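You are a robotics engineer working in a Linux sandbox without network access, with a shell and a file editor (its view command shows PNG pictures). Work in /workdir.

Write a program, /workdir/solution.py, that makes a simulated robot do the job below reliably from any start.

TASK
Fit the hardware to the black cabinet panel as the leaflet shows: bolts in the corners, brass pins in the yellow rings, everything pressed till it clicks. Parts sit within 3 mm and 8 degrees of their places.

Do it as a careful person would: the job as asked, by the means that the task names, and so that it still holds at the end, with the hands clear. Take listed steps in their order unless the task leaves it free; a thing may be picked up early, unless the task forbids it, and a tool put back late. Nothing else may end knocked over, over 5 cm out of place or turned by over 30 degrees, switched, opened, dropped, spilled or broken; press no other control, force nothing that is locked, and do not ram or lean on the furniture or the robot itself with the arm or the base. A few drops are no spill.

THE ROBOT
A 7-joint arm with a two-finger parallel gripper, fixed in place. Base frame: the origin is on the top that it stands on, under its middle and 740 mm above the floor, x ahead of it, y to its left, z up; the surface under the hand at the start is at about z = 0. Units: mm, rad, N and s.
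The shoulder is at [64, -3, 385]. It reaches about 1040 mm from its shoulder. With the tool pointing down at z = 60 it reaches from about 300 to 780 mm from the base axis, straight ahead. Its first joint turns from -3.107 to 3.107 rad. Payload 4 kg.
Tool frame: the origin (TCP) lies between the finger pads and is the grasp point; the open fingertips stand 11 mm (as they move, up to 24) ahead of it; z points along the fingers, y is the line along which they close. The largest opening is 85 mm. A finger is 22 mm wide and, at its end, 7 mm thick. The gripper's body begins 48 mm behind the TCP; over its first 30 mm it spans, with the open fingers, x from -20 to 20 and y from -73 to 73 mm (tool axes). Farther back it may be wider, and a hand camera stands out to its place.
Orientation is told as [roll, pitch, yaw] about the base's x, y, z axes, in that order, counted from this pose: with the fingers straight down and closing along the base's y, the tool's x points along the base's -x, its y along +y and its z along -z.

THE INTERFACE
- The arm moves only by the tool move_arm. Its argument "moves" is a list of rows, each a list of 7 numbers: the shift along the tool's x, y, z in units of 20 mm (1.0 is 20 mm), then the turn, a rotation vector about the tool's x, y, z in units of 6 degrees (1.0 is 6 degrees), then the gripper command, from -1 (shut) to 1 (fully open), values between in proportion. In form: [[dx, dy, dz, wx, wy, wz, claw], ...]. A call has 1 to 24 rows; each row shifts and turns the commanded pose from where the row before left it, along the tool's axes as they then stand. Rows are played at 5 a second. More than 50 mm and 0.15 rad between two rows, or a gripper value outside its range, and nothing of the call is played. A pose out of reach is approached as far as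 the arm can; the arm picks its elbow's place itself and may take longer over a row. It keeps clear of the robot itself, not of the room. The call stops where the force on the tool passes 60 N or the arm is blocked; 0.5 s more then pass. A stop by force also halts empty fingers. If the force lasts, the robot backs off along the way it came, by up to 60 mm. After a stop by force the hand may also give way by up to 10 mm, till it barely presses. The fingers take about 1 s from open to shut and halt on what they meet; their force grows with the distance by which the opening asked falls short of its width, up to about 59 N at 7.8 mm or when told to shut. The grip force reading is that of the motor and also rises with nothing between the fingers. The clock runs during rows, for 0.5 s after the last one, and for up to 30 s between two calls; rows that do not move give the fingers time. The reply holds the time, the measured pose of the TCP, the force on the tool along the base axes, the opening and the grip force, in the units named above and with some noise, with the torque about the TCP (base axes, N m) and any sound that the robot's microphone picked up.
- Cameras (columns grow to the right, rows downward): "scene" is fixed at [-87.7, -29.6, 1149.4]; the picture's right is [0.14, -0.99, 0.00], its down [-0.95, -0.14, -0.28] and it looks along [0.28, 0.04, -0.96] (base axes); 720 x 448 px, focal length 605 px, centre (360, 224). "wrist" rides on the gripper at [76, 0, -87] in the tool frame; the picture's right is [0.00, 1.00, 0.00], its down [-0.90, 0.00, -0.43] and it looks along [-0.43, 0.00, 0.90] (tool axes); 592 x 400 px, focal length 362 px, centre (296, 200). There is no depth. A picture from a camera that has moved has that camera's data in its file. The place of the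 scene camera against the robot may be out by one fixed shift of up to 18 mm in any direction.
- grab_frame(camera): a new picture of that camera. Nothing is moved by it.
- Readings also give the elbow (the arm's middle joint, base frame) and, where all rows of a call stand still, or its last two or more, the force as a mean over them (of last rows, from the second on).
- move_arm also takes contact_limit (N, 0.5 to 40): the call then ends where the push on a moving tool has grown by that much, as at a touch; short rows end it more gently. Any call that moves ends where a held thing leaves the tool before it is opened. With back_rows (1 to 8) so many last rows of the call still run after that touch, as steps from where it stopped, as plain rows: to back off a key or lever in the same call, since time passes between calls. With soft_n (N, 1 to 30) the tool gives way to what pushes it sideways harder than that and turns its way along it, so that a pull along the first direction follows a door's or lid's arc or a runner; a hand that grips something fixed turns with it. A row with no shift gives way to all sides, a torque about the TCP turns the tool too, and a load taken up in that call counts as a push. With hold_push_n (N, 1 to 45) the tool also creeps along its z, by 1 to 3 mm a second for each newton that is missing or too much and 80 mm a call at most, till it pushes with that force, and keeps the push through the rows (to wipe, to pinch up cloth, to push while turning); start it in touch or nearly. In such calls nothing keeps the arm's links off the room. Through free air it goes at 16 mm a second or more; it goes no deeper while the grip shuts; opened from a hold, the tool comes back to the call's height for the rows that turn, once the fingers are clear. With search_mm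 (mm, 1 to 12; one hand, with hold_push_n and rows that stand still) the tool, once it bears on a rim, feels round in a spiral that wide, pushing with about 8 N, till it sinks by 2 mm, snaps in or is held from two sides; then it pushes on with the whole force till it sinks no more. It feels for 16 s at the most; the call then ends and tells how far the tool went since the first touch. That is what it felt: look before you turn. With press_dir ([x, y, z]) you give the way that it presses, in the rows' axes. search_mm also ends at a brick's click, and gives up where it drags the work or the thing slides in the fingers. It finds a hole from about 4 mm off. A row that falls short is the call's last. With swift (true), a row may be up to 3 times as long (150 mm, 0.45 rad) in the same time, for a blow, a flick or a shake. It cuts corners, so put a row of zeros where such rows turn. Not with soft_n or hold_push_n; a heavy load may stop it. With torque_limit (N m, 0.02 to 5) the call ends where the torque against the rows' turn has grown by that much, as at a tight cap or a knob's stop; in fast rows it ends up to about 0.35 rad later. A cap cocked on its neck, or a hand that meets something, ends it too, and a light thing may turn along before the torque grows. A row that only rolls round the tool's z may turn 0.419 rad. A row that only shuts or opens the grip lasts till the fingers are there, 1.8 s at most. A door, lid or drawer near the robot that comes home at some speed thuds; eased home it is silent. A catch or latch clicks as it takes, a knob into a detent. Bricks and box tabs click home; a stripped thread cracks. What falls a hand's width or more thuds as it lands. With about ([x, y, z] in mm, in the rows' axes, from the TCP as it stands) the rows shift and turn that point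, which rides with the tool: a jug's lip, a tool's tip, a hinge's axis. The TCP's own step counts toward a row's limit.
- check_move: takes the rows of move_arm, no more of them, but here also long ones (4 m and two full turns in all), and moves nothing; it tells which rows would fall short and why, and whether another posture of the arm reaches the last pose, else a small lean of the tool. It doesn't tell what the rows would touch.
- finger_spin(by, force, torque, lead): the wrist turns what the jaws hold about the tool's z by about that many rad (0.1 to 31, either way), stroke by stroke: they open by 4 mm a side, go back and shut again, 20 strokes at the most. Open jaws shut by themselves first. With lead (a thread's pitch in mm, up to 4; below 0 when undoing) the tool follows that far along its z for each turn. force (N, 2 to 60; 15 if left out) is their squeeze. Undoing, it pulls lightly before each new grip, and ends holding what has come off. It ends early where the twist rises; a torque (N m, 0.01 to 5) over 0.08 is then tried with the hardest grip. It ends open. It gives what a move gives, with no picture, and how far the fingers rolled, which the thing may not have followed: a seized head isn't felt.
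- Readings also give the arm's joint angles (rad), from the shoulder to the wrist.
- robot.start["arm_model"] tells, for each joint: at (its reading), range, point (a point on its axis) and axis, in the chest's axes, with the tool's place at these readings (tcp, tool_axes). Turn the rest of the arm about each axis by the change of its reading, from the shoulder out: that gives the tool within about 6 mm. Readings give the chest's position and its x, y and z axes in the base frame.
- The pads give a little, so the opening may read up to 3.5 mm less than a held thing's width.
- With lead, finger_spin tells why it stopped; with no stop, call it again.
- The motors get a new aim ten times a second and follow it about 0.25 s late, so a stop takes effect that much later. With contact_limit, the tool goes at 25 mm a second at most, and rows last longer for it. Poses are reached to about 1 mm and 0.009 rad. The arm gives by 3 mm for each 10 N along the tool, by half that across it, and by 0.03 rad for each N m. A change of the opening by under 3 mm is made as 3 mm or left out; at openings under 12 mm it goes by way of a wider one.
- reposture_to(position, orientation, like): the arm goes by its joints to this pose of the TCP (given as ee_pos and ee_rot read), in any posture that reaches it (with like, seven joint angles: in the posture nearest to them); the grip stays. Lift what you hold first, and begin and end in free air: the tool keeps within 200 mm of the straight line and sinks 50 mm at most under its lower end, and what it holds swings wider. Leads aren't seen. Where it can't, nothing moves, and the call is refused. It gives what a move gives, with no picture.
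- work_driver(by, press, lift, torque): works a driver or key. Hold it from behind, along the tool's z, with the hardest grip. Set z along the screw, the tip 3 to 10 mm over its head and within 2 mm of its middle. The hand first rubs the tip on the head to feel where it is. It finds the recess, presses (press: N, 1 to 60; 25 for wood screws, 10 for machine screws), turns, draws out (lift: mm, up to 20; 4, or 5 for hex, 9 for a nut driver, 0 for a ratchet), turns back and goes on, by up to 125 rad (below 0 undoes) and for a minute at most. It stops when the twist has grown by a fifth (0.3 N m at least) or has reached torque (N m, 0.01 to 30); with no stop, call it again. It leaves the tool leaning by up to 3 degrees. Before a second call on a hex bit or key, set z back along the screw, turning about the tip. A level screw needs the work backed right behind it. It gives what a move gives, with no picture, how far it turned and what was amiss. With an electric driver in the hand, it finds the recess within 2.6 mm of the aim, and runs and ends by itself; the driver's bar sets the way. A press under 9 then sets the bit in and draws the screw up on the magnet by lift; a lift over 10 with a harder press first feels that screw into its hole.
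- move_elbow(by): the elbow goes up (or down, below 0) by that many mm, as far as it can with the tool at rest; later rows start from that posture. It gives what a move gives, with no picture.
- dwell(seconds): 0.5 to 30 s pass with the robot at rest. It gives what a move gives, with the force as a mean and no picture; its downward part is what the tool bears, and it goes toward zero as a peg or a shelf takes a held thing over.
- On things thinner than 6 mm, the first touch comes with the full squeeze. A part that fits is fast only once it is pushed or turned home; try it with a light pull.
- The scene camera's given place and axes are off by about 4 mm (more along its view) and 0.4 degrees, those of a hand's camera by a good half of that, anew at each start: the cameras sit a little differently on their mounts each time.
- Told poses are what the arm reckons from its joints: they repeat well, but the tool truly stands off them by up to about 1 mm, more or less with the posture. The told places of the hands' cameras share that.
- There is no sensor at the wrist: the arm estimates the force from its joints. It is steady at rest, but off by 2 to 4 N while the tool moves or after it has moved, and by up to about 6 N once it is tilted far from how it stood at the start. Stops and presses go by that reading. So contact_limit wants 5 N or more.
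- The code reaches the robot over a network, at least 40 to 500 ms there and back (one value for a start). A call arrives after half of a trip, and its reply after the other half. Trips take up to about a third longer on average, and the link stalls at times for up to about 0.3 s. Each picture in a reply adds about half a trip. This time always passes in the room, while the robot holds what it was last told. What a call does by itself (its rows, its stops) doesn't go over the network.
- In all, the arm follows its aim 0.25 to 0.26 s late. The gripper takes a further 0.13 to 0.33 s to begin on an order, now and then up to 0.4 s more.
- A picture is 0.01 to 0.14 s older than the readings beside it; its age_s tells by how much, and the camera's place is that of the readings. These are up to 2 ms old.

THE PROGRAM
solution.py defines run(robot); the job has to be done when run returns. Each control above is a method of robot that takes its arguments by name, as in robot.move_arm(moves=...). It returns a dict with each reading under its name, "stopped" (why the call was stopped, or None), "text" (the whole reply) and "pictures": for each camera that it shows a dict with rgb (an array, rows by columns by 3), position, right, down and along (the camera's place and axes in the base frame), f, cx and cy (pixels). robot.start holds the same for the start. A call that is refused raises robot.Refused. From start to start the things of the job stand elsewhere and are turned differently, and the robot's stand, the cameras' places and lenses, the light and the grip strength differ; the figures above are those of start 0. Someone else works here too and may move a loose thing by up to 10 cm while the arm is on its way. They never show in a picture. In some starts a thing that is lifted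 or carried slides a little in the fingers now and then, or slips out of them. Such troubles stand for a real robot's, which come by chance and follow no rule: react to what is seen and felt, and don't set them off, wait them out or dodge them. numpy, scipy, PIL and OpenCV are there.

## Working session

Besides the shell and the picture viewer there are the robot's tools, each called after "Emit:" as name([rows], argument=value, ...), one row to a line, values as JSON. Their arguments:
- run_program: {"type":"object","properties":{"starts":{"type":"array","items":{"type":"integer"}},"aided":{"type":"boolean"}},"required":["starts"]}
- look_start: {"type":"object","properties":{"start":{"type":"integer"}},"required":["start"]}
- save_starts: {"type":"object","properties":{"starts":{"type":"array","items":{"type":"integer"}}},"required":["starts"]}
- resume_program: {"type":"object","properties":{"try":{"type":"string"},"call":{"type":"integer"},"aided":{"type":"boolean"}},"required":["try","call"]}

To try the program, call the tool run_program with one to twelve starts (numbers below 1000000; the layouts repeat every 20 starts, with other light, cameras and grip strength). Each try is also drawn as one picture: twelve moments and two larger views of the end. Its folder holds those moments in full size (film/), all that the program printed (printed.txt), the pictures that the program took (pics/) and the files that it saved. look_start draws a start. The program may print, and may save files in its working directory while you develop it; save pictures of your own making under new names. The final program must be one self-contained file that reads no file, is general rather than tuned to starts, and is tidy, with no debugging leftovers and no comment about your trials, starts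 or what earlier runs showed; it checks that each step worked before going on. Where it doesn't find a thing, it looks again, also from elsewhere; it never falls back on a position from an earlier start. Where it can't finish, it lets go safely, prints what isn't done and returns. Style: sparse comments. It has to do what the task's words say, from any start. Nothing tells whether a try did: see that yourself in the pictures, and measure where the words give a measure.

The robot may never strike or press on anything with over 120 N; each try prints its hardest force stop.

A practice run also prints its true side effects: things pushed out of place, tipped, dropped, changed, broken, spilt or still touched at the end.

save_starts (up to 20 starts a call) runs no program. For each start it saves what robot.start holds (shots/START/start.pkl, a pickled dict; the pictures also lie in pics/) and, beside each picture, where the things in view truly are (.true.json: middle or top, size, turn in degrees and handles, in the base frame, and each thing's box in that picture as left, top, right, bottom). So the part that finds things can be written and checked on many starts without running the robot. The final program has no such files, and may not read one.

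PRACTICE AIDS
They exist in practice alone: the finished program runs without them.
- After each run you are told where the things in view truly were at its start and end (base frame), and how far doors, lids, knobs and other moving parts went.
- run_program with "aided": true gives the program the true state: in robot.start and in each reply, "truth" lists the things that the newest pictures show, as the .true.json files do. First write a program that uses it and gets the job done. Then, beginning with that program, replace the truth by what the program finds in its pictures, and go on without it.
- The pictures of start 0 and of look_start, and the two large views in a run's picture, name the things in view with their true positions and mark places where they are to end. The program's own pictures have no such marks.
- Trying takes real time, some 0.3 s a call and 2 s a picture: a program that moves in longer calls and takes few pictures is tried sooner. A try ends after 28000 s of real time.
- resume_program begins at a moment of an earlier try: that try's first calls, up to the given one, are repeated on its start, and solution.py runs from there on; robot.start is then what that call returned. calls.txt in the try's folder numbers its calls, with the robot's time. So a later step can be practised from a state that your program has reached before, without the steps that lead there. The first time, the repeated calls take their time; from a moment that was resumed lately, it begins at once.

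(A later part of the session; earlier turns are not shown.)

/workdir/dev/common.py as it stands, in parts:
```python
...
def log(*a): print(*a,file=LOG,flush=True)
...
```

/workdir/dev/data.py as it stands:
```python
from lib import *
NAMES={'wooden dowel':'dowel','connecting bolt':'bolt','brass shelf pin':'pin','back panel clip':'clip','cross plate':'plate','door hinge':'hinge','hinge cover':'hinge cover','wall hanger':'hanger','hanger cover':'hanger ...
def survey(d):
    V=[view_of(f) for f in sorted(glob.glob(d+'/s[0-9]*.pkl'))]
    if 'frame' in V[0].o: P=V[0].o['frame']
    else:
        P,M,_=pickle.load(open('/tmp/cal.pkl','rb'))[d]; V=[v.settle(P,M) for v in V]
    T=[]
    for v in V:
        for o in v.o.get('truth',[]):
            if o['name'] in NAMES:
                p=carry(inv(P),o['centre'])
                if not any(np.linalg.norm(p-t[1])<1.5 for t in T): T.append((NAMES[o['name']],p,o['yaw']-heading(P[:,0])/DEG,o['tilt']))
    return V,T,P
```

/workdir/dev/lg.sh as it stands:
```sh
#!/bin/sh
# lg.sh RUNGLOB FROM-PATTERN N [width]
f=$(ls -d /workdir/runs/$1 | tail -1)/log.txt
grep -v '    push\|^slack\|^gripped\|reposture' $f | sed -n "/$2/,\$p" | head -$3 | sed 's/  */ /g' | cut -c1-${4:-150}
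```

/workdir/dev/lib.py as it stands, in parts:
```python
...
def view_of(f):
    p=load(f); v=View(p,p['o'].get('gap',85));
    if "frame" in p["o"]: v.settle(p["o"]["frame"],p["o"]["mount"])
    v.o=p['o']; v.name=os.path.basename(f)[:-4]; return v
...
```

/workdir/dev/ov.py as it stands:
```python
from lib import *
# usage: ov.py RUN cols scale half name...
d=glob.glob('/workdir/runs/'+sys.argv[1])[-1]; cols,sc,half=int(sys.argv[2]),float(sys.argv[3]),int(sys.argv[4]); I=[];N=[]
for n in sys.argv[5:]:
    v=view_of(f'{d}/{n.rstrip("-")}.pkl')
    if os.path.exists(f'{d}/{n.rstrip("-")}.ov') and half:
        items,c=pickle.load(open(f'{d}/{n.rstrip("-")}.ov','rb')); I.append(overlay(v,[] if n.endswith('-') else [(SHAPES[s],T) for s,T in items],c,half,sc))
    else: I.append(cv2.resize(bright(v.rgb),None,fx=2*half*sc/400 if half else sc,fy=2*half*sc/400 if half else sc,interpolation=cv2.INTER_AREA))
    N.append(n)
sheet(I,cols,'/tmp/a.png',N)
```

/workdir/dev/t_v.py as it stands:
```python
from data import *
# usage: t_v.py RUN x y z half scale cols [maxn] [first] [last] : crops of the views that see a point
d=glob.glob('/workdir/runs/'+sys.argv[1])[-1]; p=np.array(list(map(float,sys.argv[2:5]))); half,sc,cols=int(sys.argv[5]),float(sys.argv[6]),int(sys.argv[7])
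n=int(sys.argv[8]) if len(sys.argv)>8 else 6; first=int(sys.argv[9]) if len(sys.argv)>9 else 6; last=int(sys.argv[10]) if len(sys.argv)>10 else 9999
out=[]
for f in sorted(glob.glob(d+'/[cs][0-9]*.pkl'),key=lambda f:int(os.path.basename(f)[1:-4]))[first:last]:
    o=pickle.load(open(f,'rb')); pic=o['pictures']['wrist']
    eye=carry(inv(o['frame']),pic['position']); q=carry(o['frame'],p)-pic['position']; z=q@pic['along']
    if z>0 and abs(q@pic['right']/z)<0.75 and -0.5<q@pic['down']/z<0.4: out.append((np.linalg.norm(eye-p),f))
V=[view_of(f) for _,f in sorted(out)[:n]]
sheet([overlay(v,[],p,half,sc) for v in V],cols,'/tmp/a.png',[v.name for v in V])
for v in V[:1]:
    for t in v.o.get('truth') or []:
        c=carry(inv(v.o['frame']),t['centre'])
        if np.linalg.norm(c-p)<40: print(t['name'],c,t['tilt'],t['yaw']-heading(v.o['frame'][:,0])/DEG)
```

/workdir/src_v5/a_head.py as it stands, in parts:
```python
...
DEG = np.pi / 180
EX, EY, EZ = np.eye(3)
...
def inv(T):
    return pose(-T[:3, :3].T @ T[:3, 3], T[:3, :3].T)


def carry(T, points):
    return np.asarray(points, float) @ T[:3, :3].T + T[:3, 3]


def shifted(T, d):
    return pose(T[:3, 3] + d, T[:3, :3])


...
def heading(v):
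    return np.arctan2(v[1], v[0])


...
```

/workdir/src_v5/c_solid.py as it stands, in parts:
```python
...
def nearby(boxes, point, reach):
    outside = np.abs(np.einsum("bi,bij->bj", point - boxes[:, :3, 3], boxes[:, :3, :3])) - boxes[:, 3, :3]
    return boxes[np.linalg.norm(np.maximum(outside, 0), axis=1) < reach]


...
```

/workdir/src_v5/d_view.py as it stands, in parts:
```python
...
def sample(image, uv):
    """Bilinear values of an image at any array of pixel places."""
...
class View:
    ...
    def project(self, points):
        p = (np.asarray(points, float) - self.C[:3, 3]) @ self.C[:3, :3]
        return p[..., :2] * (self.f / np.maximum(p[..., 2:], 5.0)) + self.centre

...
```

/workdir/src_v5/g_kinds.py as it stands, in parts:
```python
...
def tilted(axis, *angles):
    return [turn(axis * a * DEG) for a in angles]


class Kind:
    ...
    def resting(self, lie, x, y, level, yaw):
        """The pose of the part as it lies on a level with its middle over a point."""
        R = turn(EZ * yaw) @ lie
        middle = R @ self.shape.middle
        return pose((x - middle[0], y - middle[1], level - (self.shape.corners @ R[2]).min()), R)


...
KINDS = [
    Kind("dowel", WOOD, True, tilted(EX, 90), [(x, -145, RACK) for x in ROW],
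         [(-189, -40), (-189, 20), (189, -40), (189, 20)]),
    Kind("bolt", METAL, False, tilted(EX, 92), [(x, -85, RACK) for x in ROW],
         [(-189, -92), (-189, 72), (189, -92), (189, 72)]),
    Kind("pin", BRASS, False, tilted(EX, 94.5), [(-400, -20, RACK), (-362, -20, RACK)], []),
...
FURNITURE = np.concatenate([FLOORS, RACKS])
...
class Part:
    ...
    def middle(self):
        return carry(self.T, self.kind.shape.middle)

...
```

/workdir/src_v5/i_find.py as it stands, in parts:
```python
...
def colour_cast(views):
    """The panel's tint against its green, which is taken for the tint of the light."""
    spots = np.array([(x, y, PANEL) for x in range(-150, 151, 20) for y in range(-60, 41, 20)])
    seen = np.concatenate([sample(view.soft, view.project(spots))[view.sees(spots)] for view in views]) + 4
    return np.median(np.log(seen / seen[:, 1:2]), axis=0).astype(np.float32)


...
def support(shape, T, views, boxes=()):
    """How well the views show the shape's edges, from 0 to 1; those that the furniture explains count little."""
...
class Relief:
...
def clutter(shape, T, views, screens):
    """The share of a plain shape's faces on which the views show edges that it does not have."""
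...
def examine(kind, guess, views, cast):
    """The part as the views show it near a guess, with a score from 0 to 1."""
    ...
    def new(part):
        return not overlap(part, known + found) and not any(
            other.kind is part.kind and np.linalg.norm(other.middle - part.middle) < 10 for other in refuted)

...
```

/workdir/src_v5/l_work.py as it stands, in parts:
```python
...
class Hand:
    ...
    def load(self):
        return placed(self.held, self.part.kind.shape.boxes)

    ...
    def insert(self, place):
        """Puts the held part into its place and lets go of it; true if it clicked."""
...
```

```bash
cd /workdir; python - <<'E'
import sys; sys.path.insert(0,'dev')
from lib import *
for r,ns in (('312',(185,189,201)),('309',(220,)),('319',(141,)),('302',(132,))):
    for n in ns:
        o=pickle.load(open(f'runs/026_start{r}/c{n:03d}.pkl','rb')); it,c=pickle.load(open(f'runs/026_start{r}/c{n:03d}.ov','rb'))
        print(r,n,o['T'][:3,3],o['T'][:3,2],'x',o['T'][:3,0],'q',o['q'],'part',c,it[-1][1][:3,2])
E
grep -h '^pick' runs/02[236]_*/log.txt | awk '{for(i=1;i<=NF;i++) if($i=="lean" && $(i+1)>55) print $2,$(i+1)}' | sort | uniq -c
python dev/ov.py 026_start312 3 2.5 80 c185- c189- c201- c584- c585- c591-
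```

```text
312 185 [ 71.7  -49.31  76.61] [ 0.02  0.95 -0.31] x [0.   0.31 0.95] q [-1.65  1.55  0.27  2.36 -1.55  1.5  -2.35] part [ 72.41 -14.11  37.69] [-0.01 -1.   -0.04]
312 189 [ 71.6  -50.11  75.41] [ 0.01  0.95 -0.3 ] x [-0.    0.3   0.95] q [-1.73  1.54  0.2   2.35 -1.53  1.39 -2.36] part [ 72.37 -13.93  37.62] [-0.   -1.   -0.04]
312 201 [ 36.53 -14.07  75.81] [ 0.95 -0.   -0.3 ] x [0.3  0.   0.95] q [ 0.43  1.4  -0.03  2.16  1.28  1.14  2.71] part [ 70.3  -12.87  37.58] [-1.   -0.   -0.04]
309 220 [-35.61 -15.95  76.54] [-0.95  0.01 -0.31] x [-0.31  0.    0.95] q [-0.07  1.45  0.29  2.23 -1.5   1.5  -2.59] part [-69.87 -15.81  37.33] [ 1.    0.   -0.04]
319 141 [-38.05   5.99  76.  ] [-0.83  0.47 -0.31] x [-0.27  0.15  0.95] q [-0.96  1.46  0.03  2.29 -1.37  1.08 -2.49] part [-69.17  22.57  37.48] [ 0.87 -0.5  -0.04]
302 132 [-38.79   3.41  76.18] [-0.83  0.47 -0.31] x [-0.27  0.15  0.95] q [-0.98  1.48  0.02  2.29 -1.37  1.07 -2.48] part [-67.72  19.22  37.58] [ 0.87 -0.5  -0.04]
      5 bolt 62
      6 bolt 72
     14 clip 60
      3 clip 70
      1 dowel 60
     27 dowel 70
      1 hinge 60
      1 hinge 69
     12 pin 64
     16 pin 65
      2 pin 66
      2 pin 67
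      2 plate 56
      1 plate 57
      4 plate 70
```

View /tmp/a.png

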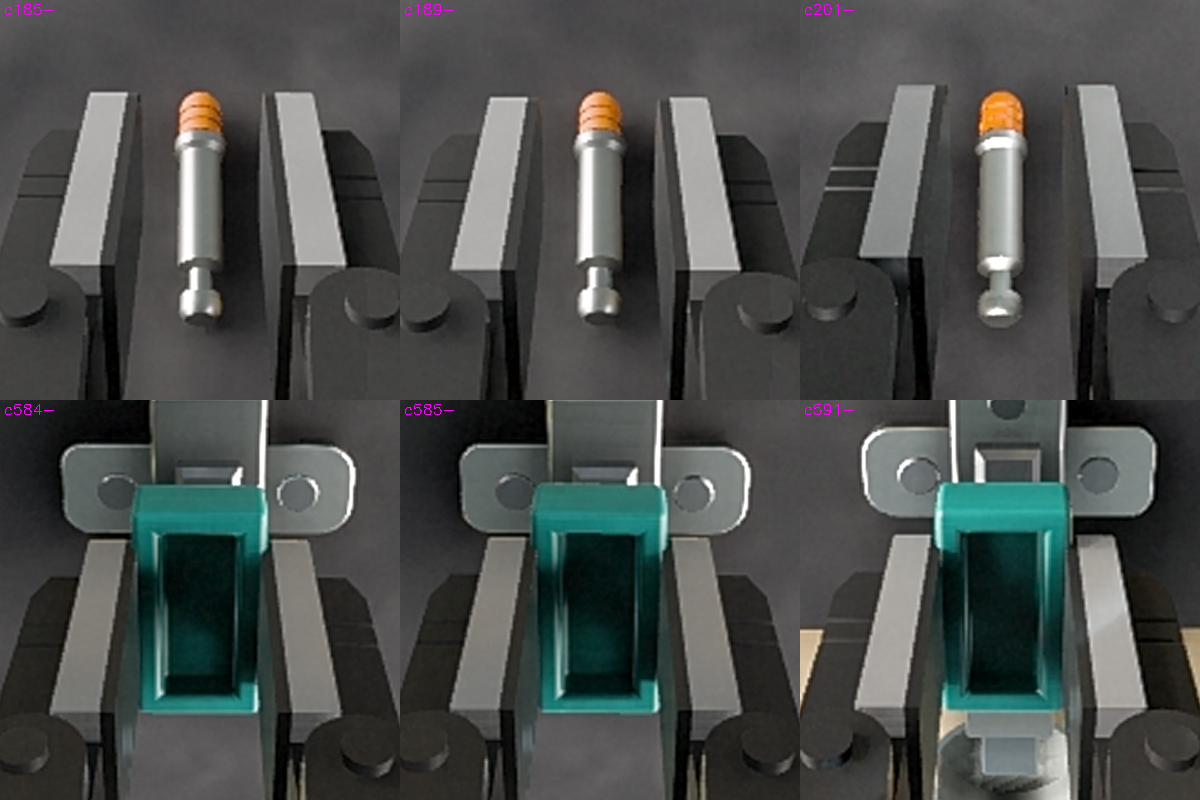

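```bash
cd /workdir; grep -h '^locate hinge cover\|^locate hanger cover' runs/026_*/log.txt | wc -l; cat > dev/t_cov.py <<'E'
from data import *
import re
K={k.name:k for k in KINDS}
cases=[]
for d in sorted(glob.glob('/workdir/runs/02[36]_*')):
    if not os.path.exists(d+'/c003.pkl'): continue
    cast=None
    for l in open(d+'/log.txt'):
        m=re.match(r'locate (hinge cover|hanger cover) .*-> (True|False) \[(.*)\] (\S+) tilt (\d+) views (\d+) (\d+)',l)
        if not m or int(m[7])<=int(m[6]): continue
        p=np.array(m[3].split(),float); fs=[f'{d}/c{n:03d}.pkl' for n in (int(m[7])-1,int(m[7]))]
        if not all(map(os.path.exists,fs)): continue
        T=[]
        for f in fs:
            o=pickle.load(open(f,'rb'))
            T+=[(carry(inv(o['frame']),t['centre']),t['tilt'],t['yaw']-heading(o['frame'][:,0])/DEG) for t in o['truth'] if t['name']==m[1]]
        T=[t for t in T if np.linalg.norm(t[0]-p)<15]
        cases.append((d,m[1],p,float(m[4]),int(m[5]),fs,T[0] if T else None))
        print(d[-12:],m[1],p,m[4],m[5],m[7],T[0][1:] if T else None)
pickle.dump(cases,open('/tmp/cov.pk','wb'))
E
cd dev; python t_cov.py | sed 's/np.float64//; s/\.[0-9]\{6,\}//g' | awk '{$1=$1};1'
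```

```text
63
026_start302 hinge cover [280.4 93.1 31.3] 0.68 5 522 (0, (0))
026_start302 hinge cover [175.8 -2.3 37.5] 0.81 0 529 None
026_start302 hinge cover [380.7 93.3 31.7] 0.65 5 534 None
026_start302 hinge cover [244.1 -13.3 25.4] 0.67 89 541 None
026_start302 hinge cover [70.6 20.8 37.5] 0.87 0 545 None
026_start302 hanger cover [-280.2 74.5 25.9] 0.74 0 562 None
026_start302 hanger cover [25. 36.4 44.8] 0.88 0 569 None
026_start308 hinge cover [280.7 92.7 31.5] 0.68 2 484 (0, (-0))
026_start308 hinge cover [380.7 92.5 31.5] 0.58 4 491 (0, (-0))
026_start308 hinge cover [289.8 44.5 19.4] 0.77 180 496 (180, (165))
026_start308 hinge cover [ 10.8 -27.4 37.2] 0.52 180 503 (180, (189))
026_start308 hinge cover [69.1 29. 49. ] 0.76 90 507 (90, (90))
026_start308 hinge cover [73.3 16.8 40.4] 0.59 81 515 (1, (-26))
026_start308 hinge cover [ 70.6 -15.6 44.8] 0.59 0 519 None
026_start308 hinge cover [ 45.6 -15.9 42.4] 0.43 38 525 (179, (-0))
026_start308 hinge cover [ 45.8 -15.2 42. ] 0.42 27 527 (179, (-0))
026_start308 hinge cover [68.3 17.3 42.2] 0.47 49 534 (179, (60))
026_start308 hinge cover [68.2 19.4 41.8] 0.44 171 558 (179, (60))
026_start308 hinge cover [70.6 21.5 40.2] 0.41 89 604 (179, (60))
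026_start308 hinge cover [69.9 18.5 40.6] 0.46 7 607 (179, (60))
026_start308 hinge cover [68.1 17.4 42.5] 0.42 26 610 (179, (59))
026_start308 hinge cover [58. 19.1 41.9] 0.46 48 612 (179, (66))
026_start308 hinge cover [59.9 23.9 40.2] 0.41 90 616 (179, (66))
026_start308 hinge cover [59.8 19.4 44.1] 0.43 50 619 (179, (66))
026_start308 hinge cover [ 68. -19.3 40. ] 0.45 7 623 (179, (59))
026_start308 hinge cover [ 71.1 -12.4 45.4] 0.41 25 630 (179, (-31))
026_start308 hinge cover [69.9 19.7 43. ] 0.41 20 698 (179, (-30))
026_start308 hinge cover [71.6 21.9 42.4] 0.43 12 706 (179, (58))
026_start308 hinge cover [70.4 20.5 43.2] 0.40 27 709 (179, (58))
026_start308 hinge cover [61.4 13. 42.5] 0.43 26 711 (179, (43))
026_start308 hinge cover [ 0.1 -10.1 40.2] 0.45 163 808 (179, (59))
026_start308 hinge cover [68.9 25.5 47.5] 0.47 88 812 (89, (179))
026_start308 hinge cover [68.8 25.2 48.2] 0.40 88 815 (89, (179))
026_start308 hinge cover [68.6 22.6 46. ] 0.45 91 819 (89, (179))
026_start308 hinge cover [69.4 25.2 48.3] 0.36 89 822 (89, (179))
026_start308 hinge cover [66.4 27.4 48.3] 0.36 89 824 (89, (179))
026_start309 hinge cover [280. 93.3 31.1] 0.65 1 572 (0, (0))
026_start309 hinge cover [119.3 16.1 37.4] 0.76 180 643 (180, (256))
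026_start309 hinge cover [-68.2 13.5 51.1] 0.66 90 647 (90, (237))
026_start309 hinge cover [69.5 20.4 37.3] 0.85 6 652 (0, (150))
026_start309 hanger cover [-281.2 75.1 26.8] 0.70 0 671 (0, (0))
026_start309 hanger cover [-166.3 100. 43.2] 0.76 1 684 (0, (-18))
026_start309 hinge cover [380.4 94.2 31.5] 0.65 4 752 (0, (0))
026_start309 hinge cover [ -70. -148.2 19. ] 0.53 178 765 (180, (5))
026_start309 hinge cover [-91.6 -20. 37.6] 0.67 180 771 (180, (114))
026_start309 hinge cover [-73.5 11.5 50.3] 0.75 91 776 (90, (61))
026_start309 hinge cover [-71. -13. 36.5] 0.63 7 780 (0, (89))
026_start312 hinge cover [379.4 93.9 31.7] 0.65 4 563 None
026_start312 hinge cover [341.3 105.3 19.4] 0.76 0 570 None
026_start312 hinge cover [279.7 93.6 31.4] 0.68 4 575 None
026_start312 hinge cover [154.1 41.3 38.6] 0.58 0 582 None
026_start312 hinge cover [72.8 18.5 37.5] 0.54 0 589 None
026_start312 hinge cover [ 0.6 -11.7 38.5] 0.60 2 597 None
026_start312 hinge cover [-68.4 20.3 39. ] 0.55 3 604 None
026_start312 hinge cover [ 2.9 20.1 38.4] 0.56 3 611 None
026_start312 hinge cover [ 2.2 20.4 38.5] 0.58 2 618 None
026_start314 hinge cover [379.4 93.1 31.7] 0.69 4 366 (0, (0))
026_start314 hinge cover [344.7 130.4 19.4] 0.76 0 441 (0, (134))
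026_start319 hinge cover [280.2 92.4 31.8] 0.68 4 445 (0, (-0))
026_start319 hinge cover [113.4 -76.3 38.5] 0.87 2 520 (0, (-65))
026_start319 hanger cover [-279.5 75.5 25.9] 0.78 0 607 (0, (-0))
026_start319 hanger cover [-285.9 33.3 30.1] 0.62 173 620 (173, (214))
026_start319 hanger cover [-51.9 8.7 44.1] 0.91 0 626 (0, (239))
```

```bash
cd /workdir/dev; cat > t_cov2.py <<'E'
from data import *
K={k.name:k for k in KINDS}
cases=pickle.load(open('/tmp/cov.pk','rb')); casts={}
def shade(kind,T,views):
    top=kind.shape.corners[:,2].max() if T[2,2]>0 else kind.shape.corners[:,2].min()
    a,b=kind.shape.corners[:,:2].max(axis=0); out=[]
    for v in views:
        inner=[(x*(a-5),y*(b-5),top) for x in np.linspace(-1,1,5) for y in np.linspace(-1,1,9)]
        rim=[(s*(a-1.6),y*(b-2),top) for s in (1,-1) for y in np.linspace(-1,1,9)]+[(x*(a-2),s*(b-1.6),top) for s in (1,-1) for x in np.linspace(-1,1,5)]
        i,r=(np.median(sample(v.soft[...,1],v.project(carry(T,p)))) for p in (inner,rim)); out.append(i/r)
    return np.array(out)
for d,name,p,s,tilt,fs,t in cases:
    if 20<tilt<160 or ('308' in d and int(fs[0][-7:-4])>510): continue
    if d not in casts: casts[d]=colour_cast([view_of(f'{d}/c{n:03d}.pkl') for n in range(1,6)])
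    V=[view_of(f) for f in fs]; kind=K[name]; line=f'{d[-3:]} {name[:6]} {fs[1][-7:-4]} t{t and t[1]}'
    for lie in tilted(EY,0,180):
        best=max((examine(kind,shifted(kind.resting(lie,*p[:2],0,yaw),EZ*(p[2]-np.ptp(kind.shape.corners[:,2])/2)),V,casts[d]) for yaw in np.arange(0,np.pi*(1 if kind.twin else 2),0.3)),key=lambda q:q.score)
        sc=nearby(FURNITURE,p,80)
        line+=' | %.2f sup %.2f cl %.2f z %.1f tilt %.0f'%(best.score,support(kind.shape,best.T,V,sc),clutter(kind.shape,best.T,V,sc),best.middle[2],np.arccos(best.T[2,2])/DEG)+' sh %s'%shade(kind,best.T,V)
    print(line,flush=True)
E
python t_cov2.py
```

```text
302 hinge  522 t0 | 0.70 sup 0.70 cl 0.02 z 31.2 tilt 5 sh [1.01 1.  ] | 0.41 sup 0.41 cl 0.00 z 31.3 tilt 174 sh [1.01 0.99]
302 hinge  529 tNone | 0.81 sup 0.81 cl 0.00 z 37.5 tilt 0 sh [1.01 1.01] | 0.48 sup 0.48 cl 0.00 z 37.5 tilt 180 sh [1.01 1.01]
302 hinge  534 tNone | 0.65 sup 0.65 cl 0.02 z 31.7 tilt 5 sh [1.02 1.04] | 0.38 sup 0.38 cl 0.00 z 31.4 tilt 180 sh [1.01 1.02]
302 hinge  545 tNone | 0.87 sup 0.87 cl 0.00 z 37.5 tilt 0 sh [1.02 1.01] | 0.50 sup 0.50 cl 0.00 z 37.5 tilt 180 sh [1.02 1.01]
302 hanger 562 tNone | 0.75 sup 0.75 cl 0.00 z 25.7 tilt 0 sh [1. 1.] | 0.36 sup 0.36 cl 0.00 z 25.1 tilt 179 sh [0.99 1.  ]
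302 hanger 569 tNone | 0.79 sup 0.79 cl 0.00 z 43.3 tilt 0 sh [1.01 1.  ] | 0.40 sup 0.40 cl 0.00 z 43.3 tilt 180 sh [1. 1.]
308 hinge  484 t0 | 0.68 sup 0.68 cl 0.00 z 31.5 tilt 2 sh [1.03 1.01] | 0.36 sup 0.36 cl 0.00 z 31.4 tilt 180 sh [1.03 1.01]
308 hinge  491 t0 | 0.59 sup 0.60 cl 0.04 z 31.5 tilt 4 sh [1. 1.] | 0.34 sup 0.35 cl 0.04 z 31.5 tilt 177 sh [1. 1.]
308 hinge  496 t180 | 0.53 sup 0.86 cl 0.48 z 19.4 tilt 0 sh [0.37 0.4 ] | 0.77 sup 0.80 cl 0.00 z 19.4 tilt 180 sh [0.37 0.4 ]
308 hinge  503 t180 | 0.51 sup 0.83 cl 0.51 z 37.3 tilt 0 sh [0.28 0.42] | 0.52 sup 0.71 cl 0.11 z 37.2 tilt 180 sh [0.27 0.41]
309 hinge  572 t0 | 0.65 sup 0.65 cl 0.00 z 31.1 tilt 1 sh [1.01 1.01] | 0.38 sup 0.38 cl 0.00 z 31.4 tilt 180 sh [1.02 1.02]
309 hinge  643 t180 | 0.55 sup 0.81 cl 0.36 z 37.4 tilt 0 sh [0.53 0.49] | 0.76 sup 0.76 cl 0.00 z 37.4 tilt 180 sh [0.54 0.49]
309 hinge  652 t0 | 0.85 sup 0.85 cl 0.00 z 37.2 tilt 6 sh [1.01 1.01] | 0.46 sup 0.46 cl 0.00 z 37.3 tilt 174 sh [1.01 1.01]
309 hanger 671 t0 | 0.70 sup 0.70 cl 0.00 z 26.8 tilt 1 sh [1.01 1.  ] | 0.36 sup 0.36 cl 0.00 z 26.3 tilt 177 sh [0.97 0.99]
309 hanger 684 t0 | 0.76 sup 0.76 cl 0.00 z 43.2 tilt 1 sh [1.   1.01] | 0.37 sup 0.37 cl 0.00 z 43.2 tilt 179 sh [1.   1.01]
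309 hinge  752 t0 | 0.65 sup 0.65 cl 0.00 z 31.5 tilt 4 sh [1.02 1.01] | 0.37 sup 0.37 cl 0.01 z 31.5 tilt 176 sh [1.02 1.01]
309 hinge  765 t180 | 0.39 sup 0.71 cl 0.30 z 19.3 tilt 4 sh [0.38 0.42] | 0.52 sup 0.62 cl 0.01 z 19.0 tilt 178 sh [0.36 0.37]
309 hinge  771 t180 | 0.48 sup 0.76 cl 0.40 z 37.5 tilt 0 sh [0.39 0.47] | 0.71 sup 0.73 cl 0.00 z 38.0 tilt 178 sh [0.39 0.47]
309 hinge  780 t0 | 0.63 sup 0.71 cl 0.01 z 36.5 tilt 7 sh [1.   1.01] | 0.35 sup 0.39 cl 0.00 z 36.7 tilt 173 sh [0.99 1.02]
312 hinge  563 tNone | 0.65 sup 0.65 cl 0.00 z 31.6 tilt 4 sh [1.01 1.02] | 0.36 sup 0.36 cl 0.00 z 31.6 tilt 178 sh [1.01 1.02]
312 hinge  570 tNone | 0.76 sup 0.78 cl 0.00 z 19.4 tilt 0 sh [0.99 1.  ] | 0.43 sup 0.43 cl 0.00 z 19.4 tilt 180 sh [0.99 1.  ]
312 hinge  575 tNone | 0.68 sup 0.70 cl 0.04 z 31.4 tilt 3 sh [1.   1.02] | 0.34 sup 0.35 cl 0.05 z 31.4 tilt 180 sh [1.   1.03]
312 hinge  582 tNone | 0.59 sup 0.88 cl 0.60 z 38.6 tilt 0 sh [0.37 0.42] | 0.50 sup 0.78 cl 0.27 z 38.3 tilt 180 sh [0.37 0.41]
312 hinge  589 tNone | 0.54 sup 0.83 cl 0.56 z 37.5 tilt 0 sh [0.49 0.58] | 0.52 sup 0.78 cl 0.15 z 37.5 tilt 180 sh [0.49 0.58]
312 hinge  597 tNone | 0.60 sup 0.89 cl 0.63 z 38.6 tilt 2 sh [0.56 0.44] | 0.53 sup 0.81 cl 0.33 z 38.5 tilt 178 sh [0.55 0.44]
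312 hinge  604 tNone | 0.56 sup 0.84 cl 0.64 z 39.0 tilt 3 sh [0.42 0.58] | 0.51 sup 0.77 cl 0.40 z 38.5 tilt 178 sh [0.4  0.56]
312 hinge  611 tNone | 0.56 sup 0.85 cl 0.62 z 38.4 tilt 3 sh [0.36 0.55] | 0.53 sup 0.79 cl 0.36 z 38.3 tilt 179 sh [0.36 0.55]
312 hinge  618 tNone | 0.58 sup 0.87 cl 0.64 z 38.5 tilt 2 sh [0.36 0.54] | 0.53 sup 0.78 cl 0.38 z 38.5 tilt 179 sh [0.36 0.54]
314 hinge  366 t0 | 0.69 sup 0.69 cl 0.00 z 31.7 tilt 4 sh [1.01 1.01] | 0.41 sup 0.41 cl 0.00 z 31.8 tilt 176 sh [1.01 1.01]
314 hinge  441 t0 | 0.76 sup 0.77 cl 0.00 z 19.4 tilt 0 sh [1.01 0.99] | 0.46 sup 0.46 cl 0.00 z 19.4 tilt 180 sh [1.01 0.99]
319 hinge  445 t0 | 0.68 sup 0.68 cl 0.00 z 31.8 tilt 4 sh [1.   1.01] | 0.35 sup 0.35 cl 0.00 z 31.4 tilt 180 sh [1.   1.01]
319 hinge  520 t0 | 0.87 sup 0.87 cl 0.01 z 38.5 tilt 2 sh [1.01 1.02] | 0.51 sup 0.51 cl 0.01 z 38.5 tilt 178 sh [1.01 1.01]
319 hanger 607 t0 | 0.78 sup 0.79 cl 0.01 z 25.9 tilt 0 sh [0.99 0.99] | 0.37 sup 0.38 cl 0.00 z 25.4 tilt 180 sh [0.99 0.99]
319 hanger 620 t173 | 0.41 sup 0.78 cl 0.12 z 30.1 tilt 6 sh [0.32 0.46] | 0.62 sup 0.75 cl 0.00 z 30.1 tilt 173 sh [0.33 0.46]
319 hanger 626 t0 | 0.91 sup 0.91 cl 0.00 z 44.1 tilt 0 sh [1. 1.] | 0.44 sup 0.44 cl 0.00 z 44.0 tilt 180 sh [1. 1.]
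```

```bash
cd /workdir; for s in 312 314 308; do echo "### $s"; grep -n "hanger'\|hanger \[\|hanger w\|^missing" runs/026_start$s/log.txt | sed 's/  */ /g' | awk '{ if (length($0)>170) print substr($0,1,170); else print}' | grep -v "missing \[\]" | head -24; done; tail -32 runs/026_start312/printed.txt | cut -c1-200
```

```text
### 312
490:missing ['pin']
505:missing ['pin']
557:missing ['pin']
622:missing ['pin']
675:missing ['pin']
2238:missing ['pin', 'hinge cover', 'hanger', 'hanger cover']
2239:missing ['pin', 'hinge cover', 'hanger', 'hanger cover']
2240:===== hanger [135.0 66.0] 6377.1 cpu 1274
2241:missing ['pin', 'hinge cover', 'hanger', 'hanger cover']
2259:missing ['pin', 'hinge cover', 'hanger', 'hanger cover']
2261:missing ['pin', 'hinge cover', 'hanger', 'hanger cover']
2262:===== hanger [135.0 66.0] 6411.2 cpu 1276
2263:missing ['pin', 'hinge cover', 'hanger', 'hanger cover']
### 314
3:found [('hanger', [-410, 102, 30], 0.7)]
737:missing ['hinge']
765:missing ['hinge']
789:===== hanger [135.0 66.0] 4453.7 cpu 1985
790:locate hanger [-409.9 102.4 29.6] 0.70 -> True [-410.1 102.8 29.5] 0.70 tilt 0 views 445 446
791:plan hanger [-410.1 102.8 29.5] 1.6 inf
792:pick hanger w 52/61 lean 0 cost 1.4 seen 0.72 of 0.70 moved [-0.1 0.1 0.4] 0.3 deg c447
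794:DROP hanger [-301.2 82.0 108.0]
796:found [('hanger', [-293, 126, 28], 0.31), ('hinge', [-202, -82, 83], 0.25)]
797:locate hanger [-292.7 125.9 27.7] 0.31 -> False [-292.7 125.9 27.7] 0.31 tilt 37 views 452 453
802:found [('hanger', [-139, 107, 51], 0.25), ('hinge', [-133, -105, 73], 0.23)]
803:locate hanger [-139.2 107.3 50.6] 0.25 -> False [-139.2 107.3 50.6] 0.25 tilt 91 views 476 477
805:found [('hinge', [-133, -127, 87], 0.28), ('hanger', [119, -67, 51], 0.23)]
807:locate hanger [118.8 -67.1 51.1] 0.23 -> False [118.8 -67.1 51.1] 0.23 tilt 96 views 482 483
808:found [('hanger', [231, -49, 67], 0.22), ('hinge', [-18, 123, 60], 0.21)]
809:locate hanger [230.5 -48.9 67.2] 0.22 -> False [230.5 -48.9 67.2] 0.22 tilt 94 views 484 485
811:found [('hanger', [199, -73, 85], 0.23), ('hinge', [172, 106, 87], 0.21)]
812:locate hanger [198.9 -73.3 84.9] 0.23 -> False [198.9 -73.3 84.9] 0.23 tilt 90 views 522 523
814:found [('hanger', [189, -63, 80], 0.2), ('hinge', [29, 105, 79], 0.2)]
815:locate hanger [188.5 -62.9 80.2] 0.20 -> False [188.5 -62.9 80.2] 0.20 tilt 95 views 526 527
818:missing ['hinge', 'hanger']
868:found [('hinge', [218, 83, 40], 0.22), ('hanger', [-286, 103, 50], 0.21)]
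870:locate hanger [-285.6 103.5 50.3] 0.21 -> False [-285.6 103.5 50.3] 0.21 tilt 45 views 556 557
875:found [('hanger', [191, -78, 75], 0.32), ('hinge', [-131, 105, 88], 0.21)]
### 308
195:missing ['bolt']
331:missing ['bolt']
1019:found [('hanger cover', [-280, 75, 25], 0.84), ('bolt', [64, -172, 38], 0.41), ('hinge cover', [73, 12, 51], 0.28), ('hanger', [42, 106, 80], 0.23)]
1022:locate hanger [ 42.0 106.3 80.0] 0.23 -> False [ 42.0 106.3 80.0] 0.23 tilt 91 views 559 560
1023:found [('bolt', [-399, 107, 19], 0.34), ('hanger', [-141, 96, 48], 0.22)]
1025:locate hanger [-141.0 95.7 47.6] 0.22 -> False [-141.0 95.7 47.6] 0.22 tilt 0 views 563 564
1026:found [('bolt', [-388, 178, 4], 0.33), ('hanger', [438, 115, 63], 0.21)]
1028:locate hanger [437.8 114.8 63.2] 0.21 -> False [437.8 114.8 63.2] 0.21 tilt 89 views 567 568
1029:found [('hanger', [-400, 130, 32], 0.72), ('bolt', [-217, -233, 5], 0.35)]
1036:missing ['bolt']
1164:found [('hanger cover', [-281, 75, 25], 0.8), ('hanger', [-399, 130, 32], 0.77), ('hinge cover', [69, 18, 40], 0.58), ('bolt', [64, -171, 38], 0.42)]
1176:missing ['bolt']
1239:===== hanger [135.0 66.0] 7191.0 cpu 2826
1240:locate hanger [-398.7 130.5 32.4] 0.77 -> True [-398.6 131.4 32.6] 0.73 tilt 29 views 714 715
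1241:plan hanger [-398.6 131.4 32.6] 1.6 inf
1242:pick hanger w 36/45 lean -29 cost 1.4 seen 0.81 of 0.73 moved [ 0.2 0.2 -0.4] 1.1 deg c716
1251:found [('bolt', [64, -171, 38], 0.41), ('hanger', [-129, 107, 50], 0.21)]
1253:locate hanger [-129.0 106.7 50.1] 0.21 -> False [-129.0 106.7 50.1] 0.21 tilt 90 views 745 746
1254:found [('bolt', [9, -172, 19], 0.33), ('hanger', [-141, 96, 47], 0.22)]
1256:locate hanger [-140.8 96.2 47.3] 0.22 -> False [-140.8 96.2 47.3] 0.22 tilt 0 views 749 750
1257:found [('bolt', [21, -172, 20], 0.33), ('hanger', [360, 82, 65], 0.21)]
1259:locate hanger [360.4 81.5 65.5] 0.21 -> False [360.4 81.5 65.5] 0.21 tilt 95 views 753 754
1260:found [('hanger', [-528, 265, 18], 0.73)]
1262:locate hanger [-528.3 265.1 18.1] 0.73 -> False [-528.3 265.1 18.1] 0.73 tilt 90 views 785 784
dowel: dropped on purpose
dowel: the part is not where it was
dowel: the part is not where it was
bolt: the part is not where it was
bolt: dropped on purpose
bolt: dropped on purpose
bolt: the fingers met something
bolt: the fingers met something
bolt: the fingers met something
pin: dropped on purpose
clip: dropped on purpose
clip: dropped on purpose
plate: dropped on purpose
plate: dropped on purpose
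hinge: dropped on purpose
hinge: dropped on purpose
hinge cover: dropped on purpose
hinge cover: dropped on purpose
hinge cover: the part does not go in
hinge cover: the part does not go in
hinge cover: the part does not go in
hinge cover: the part does not go in
hinge cover: the part does not go in
hinge cover: the part does not go in
Not done: pin 2, hinge cover 2, hanger 1, hanger cover 1
```

```bash
cd /workdir; cat > dev/t_where.py <<'E'
from data import *
# usage: t_where.py RUN kind first : where the truth has loose parts of a kind from a picture on
d=glob.glob('/workdir/runs/'+sys.argv[1])[-1]; K={k.name:k for k in KINDS}; kind=K[sys.argv[2]]; seen=[]
for f in sorted(glob.glob(d+'/c[0-9]*.pkl'))[int(sys.argv[3]):int(sys.argv[4]) if len(sys.argv)>4 else None]:
    o=pickle.load(open(f,'rb'))
    for t in o.get('truth') or []:
        if NAMES.get(t['name'])==kind.name:
            p=carry(inv(o['frame']),t['centre'])
            if not any(np.linalg.norm(p-q)<3 for q in seen) and not any(np.hypot(*(p-carry(T,kind.shape.middle))[:2])<4 for T in kind.homes+kind.places):
                seen.append(p); print(f[-8:-4],np.round(p),t['tilt'],round(t['yaw']-heading(o['frame'][:,0])/DEG))
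E
for x in "314 hinge" "302 pin" "308 bolt" "312 pin" "319 plate"; do set -- $x; echo "## $x"; grep -A3 "^DROP $2 \[" runs/026_start$1/log.txt | grep '^DROP\|^found\|^locate' | cut -c1-120; grep -B3 "slipped" runs/026_start$1/log.txt | grep "pick $2" | cut -c1-120; python dev/t_where.py 026_start$1 $2 20; done
```

```text
## 314 hinge
DROP hinge [229.6 -52.3 150.5]
found [('hinge', [178, -51, 44], 0.61)]
DROP hinge [156.4 -42.9 141.2]
found []
found [('hinge', [194, -72, 62], 0.21)]
c020 [449. -11.  19.] 7 91
c223 [178. -51.  44.] 105 -89
c230 [-2. 20. 80.] 47 75
c231 [-8. 26. 44.] 5 100
c239 [194. -74.  46.] 73 0
## 302 pin
DROP pin [ -56.2 -107.0  155.3]
found [('pin', [131, 45, 45], 0.34)]
c020 [-462. -140.    5.] 94 -50
c020 [-295.  158.    5.] 94 25
c141 [ -83. -267.    5.] 95 -36
c202 [71. 19. 57.] 94 -56
c203 [70. 19. 38.] 95 -57
## 308 bolt
DROP bolt [ -99.7 -122.5  106.5]
found [('bolt', [51, -170, 36], 0.41), ('bolt', [14, -172, 25], 0.4)]
locate bolt [  50.9 -170.0   35.6] 0.41 -> False [  50.9 -170.0   35.6] 0.41 tilt 23 views 153 154
c149 [-218. -238.    4.] 92 238
## 312 pin
DROP pin [ -21.1 -110.3  144.0]
found [('pin', [-13, -214, 5], 0.47)]
c020 [-404.   61.   20.] 94 217
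c020 [-404. -175.   20.] 94 189
c210 [ 69. -14.  57.] 92 187
c211 [ 67. -14.  38.] 94 196
c219 [ -13. -212.    5.] 95 -5
## 319 plate
DROP plate [ 397.2 -213.0  152.0]
found [('plate', [373, -343, 24], 0.23)]
c020 [ 420. -227.   10.] 0 -67
c020 [ 442. -111.   17.] 51 126
c215 [ 379. -364.   10.] 31 154
c292 [-0. 20. 63.] 0 -60
c293 [-0. 21. 43.] 0 -60
```

```bash
cd /workdir; python dev/t_v.py 026_start314 194 -74 46 70 2.4 4 4 236 330; cp /tmp/a.png /tmp/a1.png; python dev/t_v.py 026_start308 -218 -238 4 70 2.4 4 4 140 700; cp /tmp/a.png /tmp/a2.png;  python dev/t_v.py 026_start312 -13 -212 5 70 2.4 4 4 210 500; cp /tmp/a.png /tmp/a3.png; python - <<'E'
from PIL import Image
I=[Image.open(f'/tmp/a{i}.png') for i in (1,2,3)]
W=Image.new('RGB',(max(i.width for i in I),sum(i.height for i in I))); y=0
for i in I: W.paste(i,(0,y)); y+=i.height
W.save('/tmp/a.png')
E
dev/lg.sh 026_start312 'DROP pin' 14 150; echo; dev/lg.sh 026_start302 'DROP pin' 12 150; grep -n 'c20[0-4]$' runs/026_start302/log.txt | cut -c1-120; grep -c . runs/026_start302/printed.txt; grep -A12 'c203$' runs/026_start302/log.txt | head -3 | cut -c1-120
```

```text
wooden dowel [187.87 -39.6   35.95] 1 230.04845037541483
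connecting bolt [187.91 -91.6   44.95] 0 255.04845037541483
connecting bolt [-218.37 -238.27    4.01] 92 237.93348073528068
brass shelf pin [ -12.72 -212.26    4.81] 95 -4.899753551972154
DROP pin [ -21.1 -110.3 144.0]
 ! 2404.9 [ -21.8 -112.2 142.3] [-0.0 0.0 -2.0] ['heard: thud']
TROUBLE dropped on purpose
found [('pin', [-13, -214, 5], 0.47)]
locate pin [ -13.0 -214.0 4.8] 0.47 -> False [ -13.0 -214.0 4.8] 0.47 tilt 94 views 223 222
found []
found [('pin', [-12, -203, 5], 0.34)]
locate pin [ -11.6 -203.4 5.4] 0.34 -> False [ -11.6 -203.4 5.4] 0.34 tilt 75 views 241 241
found [('pin', [9, -92, 44], 0.21)]
locate pin [ 8.6 -91.9 44.1] 0.21 -> False [ 8.6 -91.9 44.1] 0.21 tilt 3 views 242 243
found []
found [('pin', [-13, -212, 8], 0.4)]
locate pin [ -12.6 -212.1 7.6] 0.40 -> False [ -12.6 -212.1 7.6] 0.40 tilt 96 views 274 273
found []

DROP pin [ -56.2 -107.0 155.3]
 ! 1497.6 [ -56.1 -107.8 154.7] [ 1.0 -3.0 3.0] ['heard: thud']
TROUBLE dropped on purpose
found [('pin', [131, 45, 45], 0.34)]
locate pin [131.4 44.8 44.7] 0.34 -> False [131.4 44.8 44.7] 0.34 tilt 30 views 145 146
found []
found []
found []
missing ['pin']
locate pin [-295.5 157.6 4.8] 0.57 -> True [-295.3 157.1 4.9] 0.59 tilt 95 views 199 200
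plan pin [-295.3 157.1 4.9] inf 7.4
pick pin w 10/19 lean 0 cost 4.1 seen 0.70 of 0.59 moved [-0.3 0.0 0.1] 0.6 deg c201
384:pick pin w 10/19 lean 0 cost 4.1 seen 0.70 of 0.59 moved [-0.3  0.0  0.1] 0.6 deg c201
392:inhand 0.40>0.57 [-1.0  0.2 -0.6] [-0.0  0.2 -0.0] truth [ 0.3  0.2 -1.1] tilt 94 yaw -55 c202
16
```

View /tmp/a.png

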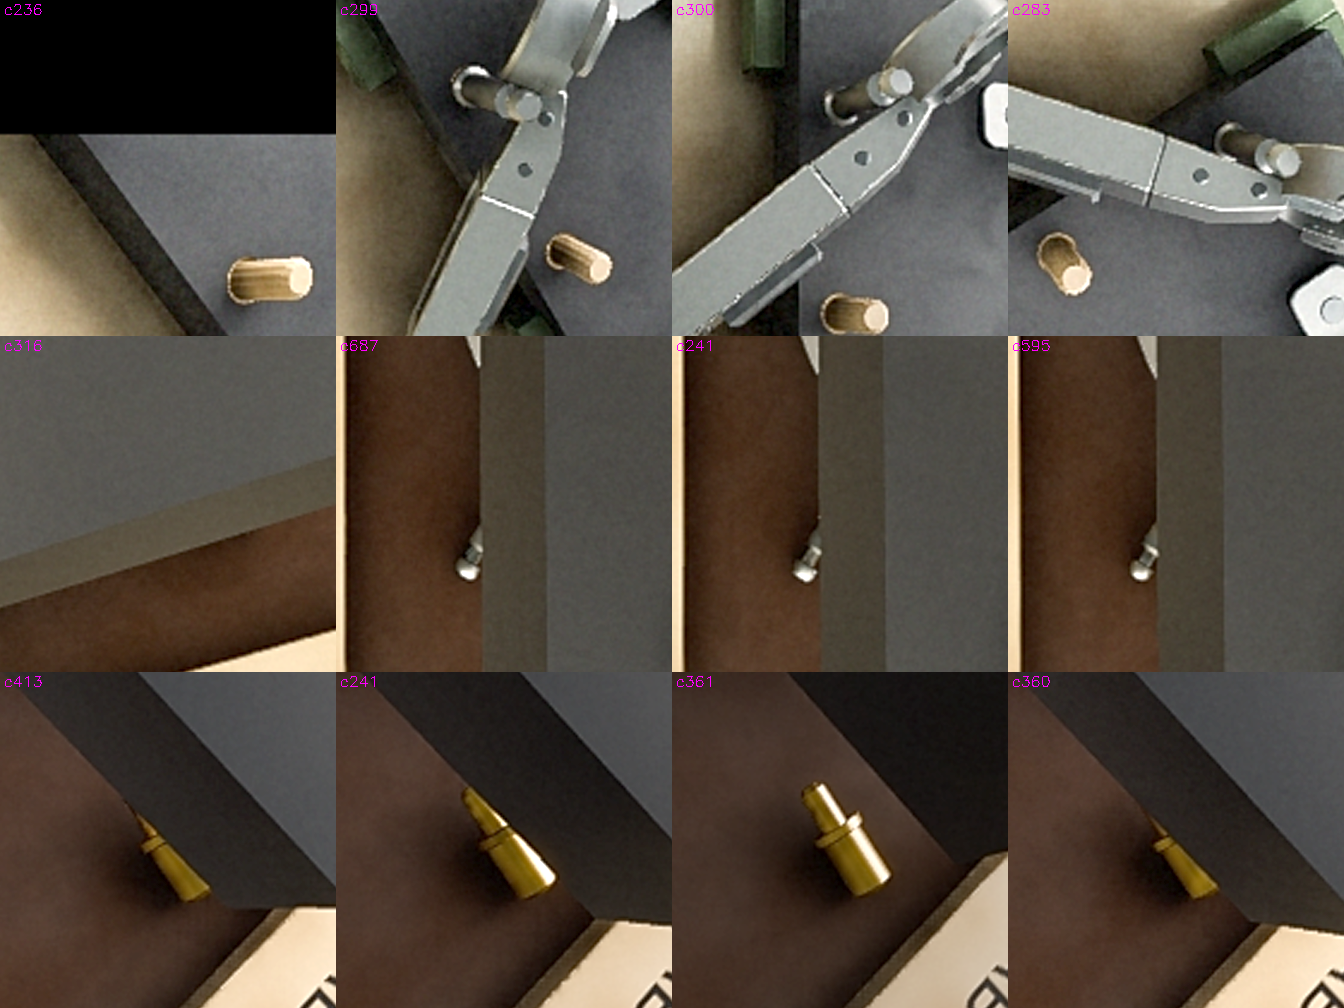

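```bash
cd /workdir; python dev/t_where.py 026_start314 hanger 440; python dev/t_v.py 026_start314 -290 100 45 90 1.9 4 4 448 560; for s in 302 308 309 312 314 319; do grep -v '    push\|^slack\|^gripped\|reposture' runs/026_start$s/log.txt | grep -B3 -A2 'not where it was' | grep '^locate\|^found\|^inhand\|^stands\|^--' | sed 's/  */ /g' | cut -c1-125 | sed "s/^/$s /"; done | head -64
```

```text
c440 [-410.  102.   29.] 0 169
c448 [-281.   93.   52.] 42 190
wall hanger [-281.24   93.01   51.95] 42 190.04845037541483
hanger cover [-280.23   75.01   24.95] 0 0.04845037541483066
308 locate bolt [-396.3 -85.6 39.2] 0.58 -> False [-396.3 -85.6 39.2] 0.58 tilt 1 views 57 58
308 found [('bolt', [-261, 16, 37], 0.34)]
308 locate bolt [-261.0 16.2 37.3] 0.34 -> False [-261.0 16.2 37.3] 0.34 tilt 12 views 63 64
308 --
308 locate bolt [-395.8 -85.5 39.3] 0.58 -> False [-395.8 -85.5 39.3] 0.58 tilt 0 views 179 180
308 found [('bolt', [-261, 17, 37], 0.32)]
308 locate bolt [-261.2 16.8 37.1] 0.32 -> False [-261.2 16.8 37.1] 0.32 tilt 12 views 185 186
308 --
308 stands bolt 0.53 [-0.3 -0.9 0.1] tilt 2.9 truth [-0.2 -1.7 0.7] tilt 2 yaw 164 c249
308 locate bolt [ 1.6 -171.5 24.8] 0.43 -> False [ 1.6 -171.5 24.8] 0.43 tilt 78 views 250 251
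308 found [('bolt', [-39, -172, 19], 0.3)]
308 --
308 inhand 0.20>0.82 [ 5.3 -0.1 6.3] [-0.0 21.5 0.0] truth [-1.7 -0.3 4.9] tilt 79 yaw 179 c517
308 locate hinge cover [ 70.6 -15.6 44.8] 0.59 -> False [ 70.6 -15.6 44.8] 0.59 tilt 0 views 518 519
308 found [('hinge cover', [45, -15, 45], 0.46)]
308 locate hinge cover [ 44.8 -15.3 45.2] 0.46 -> True [ 45.6 -15.9 42.4] 0.43 tilt 38 views 524 525
308 --
308 found [('hanger', [-528, 265, 18], 0.73)]
308 locate hanger [-528.3 265.1 18.1] 0.73 -> False [-528.3 265.1 18.1] 0.73 tilt 90 views 785 784
308 --
308 stands hinge cover 0.85 [-1.8 -1.1 0.9] tilt 3.5 truth [-0.2 -1.4 2.6] tilt 1 yaw 179 c785
308 locate bolt [ 0.1 -176.0 21.4] 0.40 -> False [ 0.1 -176.0 21.4] 0.40 tilt 79 views 791 792
308 found [('bolt', [153, -168, 27], 0.33)]
308 locate bolt [ 153.2 -168.0 27.2] 0.33 -> False [ 153.2 -168.0 27.2] 0.33 tilt 69 views 797 798
308 --
308 locate hinge cover [66.4 27.4 48.3] 0.36 -> False [66.4 27.4 48.3] 0.36 tilt 89 views 823 824
308 found [('hanger', [-91, 84, 80], 0.32), ('bolt', [143, -144, 19], 0.3)]
308 locate hanger [-90.7 84.0 79.6] 0.32 -> False [-90.7 84.0 79.6] 0.32 tilt 94 views 829 830
309 locate bolt [-349.8 -85.6 39.2] 0.65 -> False [-349.8 -85.6 39.2] 0.65 tilt 1 views 136 137
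309 found [('bolt', [-366, 9, 20], 0.25)]
309 locate bolt [-365.6 9.3 19.5] 0.25 -> False [-365.6 9.3 19.5] 0.25 tilt 92 views 142 143
309 --
309 locate bolt [ -0.5 -172.4 26.3] 0.40 -> False [ -0.5 -172.4 26.3] 0.40 tilt 75 views 711 712
309 found [('hinge', [62, -112, 42], 0.59), ('bolt', [-27, -171, 25], 0.33)]
309 locate bolt [ -26.9 -171.1 24.6] 0.33 -> False [ -26.9 -171.1 24.6] 0.33 tilt 103 views 717 719
312 locate dowel [ -4.6 -166.4 29.2] 0.58 -> False [ -87.4 -134.6 18.8] 0.37 tilt 90 views 35 41
312 found [('dowel', [58, -173, 29], 0.4)]
312 locate dowel [ 58.4 -172.9 29.0] 0.40 -> False [ 58.4 -172.9 29.0] 0.40 tilt 9 views 46 47
312 --
312 locate dowel [ 91.6 -170.3 29.0] 0.48 -> False [ 91.6 -170.3 29.0] 0.48 tilt 26 views 53 54
312 found [('dowel', [277, -327, 4], 0.49)]
312 locate dowel [ 276.6 -327.2 3.9] 0.49 -> False [ 276.6 -327.2 3.9] 0.49 tilt 90 views 59 60
312 --
312 locate bolt [-393.9 -85.2 39.4] 0.54 -> False [-393.9 -85.2 39.4] 0.54 tilt 1 views 89 90
312 found [('bolt', [-304, -4, 20], 0.4)]
312 locate bolt [-303.6 -4.0 19.7] 0.40 -> False [-303.6 -4.0 19.7] 0.40 tilt 93 views 95 96
314 found [('hinge', [191, -72, 47], 0.57)]
314 locate hinge [191.4 -71.9 46.9] 0.57 -> False [191.4 -71.9 46.9] 0.57 tilt 107 views 299 300
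314 found []
314 found [('hinge', [-121, -57, 66], 0.22)]
319 found [('dowel', [55, -165, 28], 0.6)]
319 locate dowel [ 55.3 -165.0 28.0] 0.60 -> False [ 23.5 -171.8 28.6] 0.38 tilt 10 views 95 98
319 found [('dowel', [-33, 0, 51], 0.54)]
```

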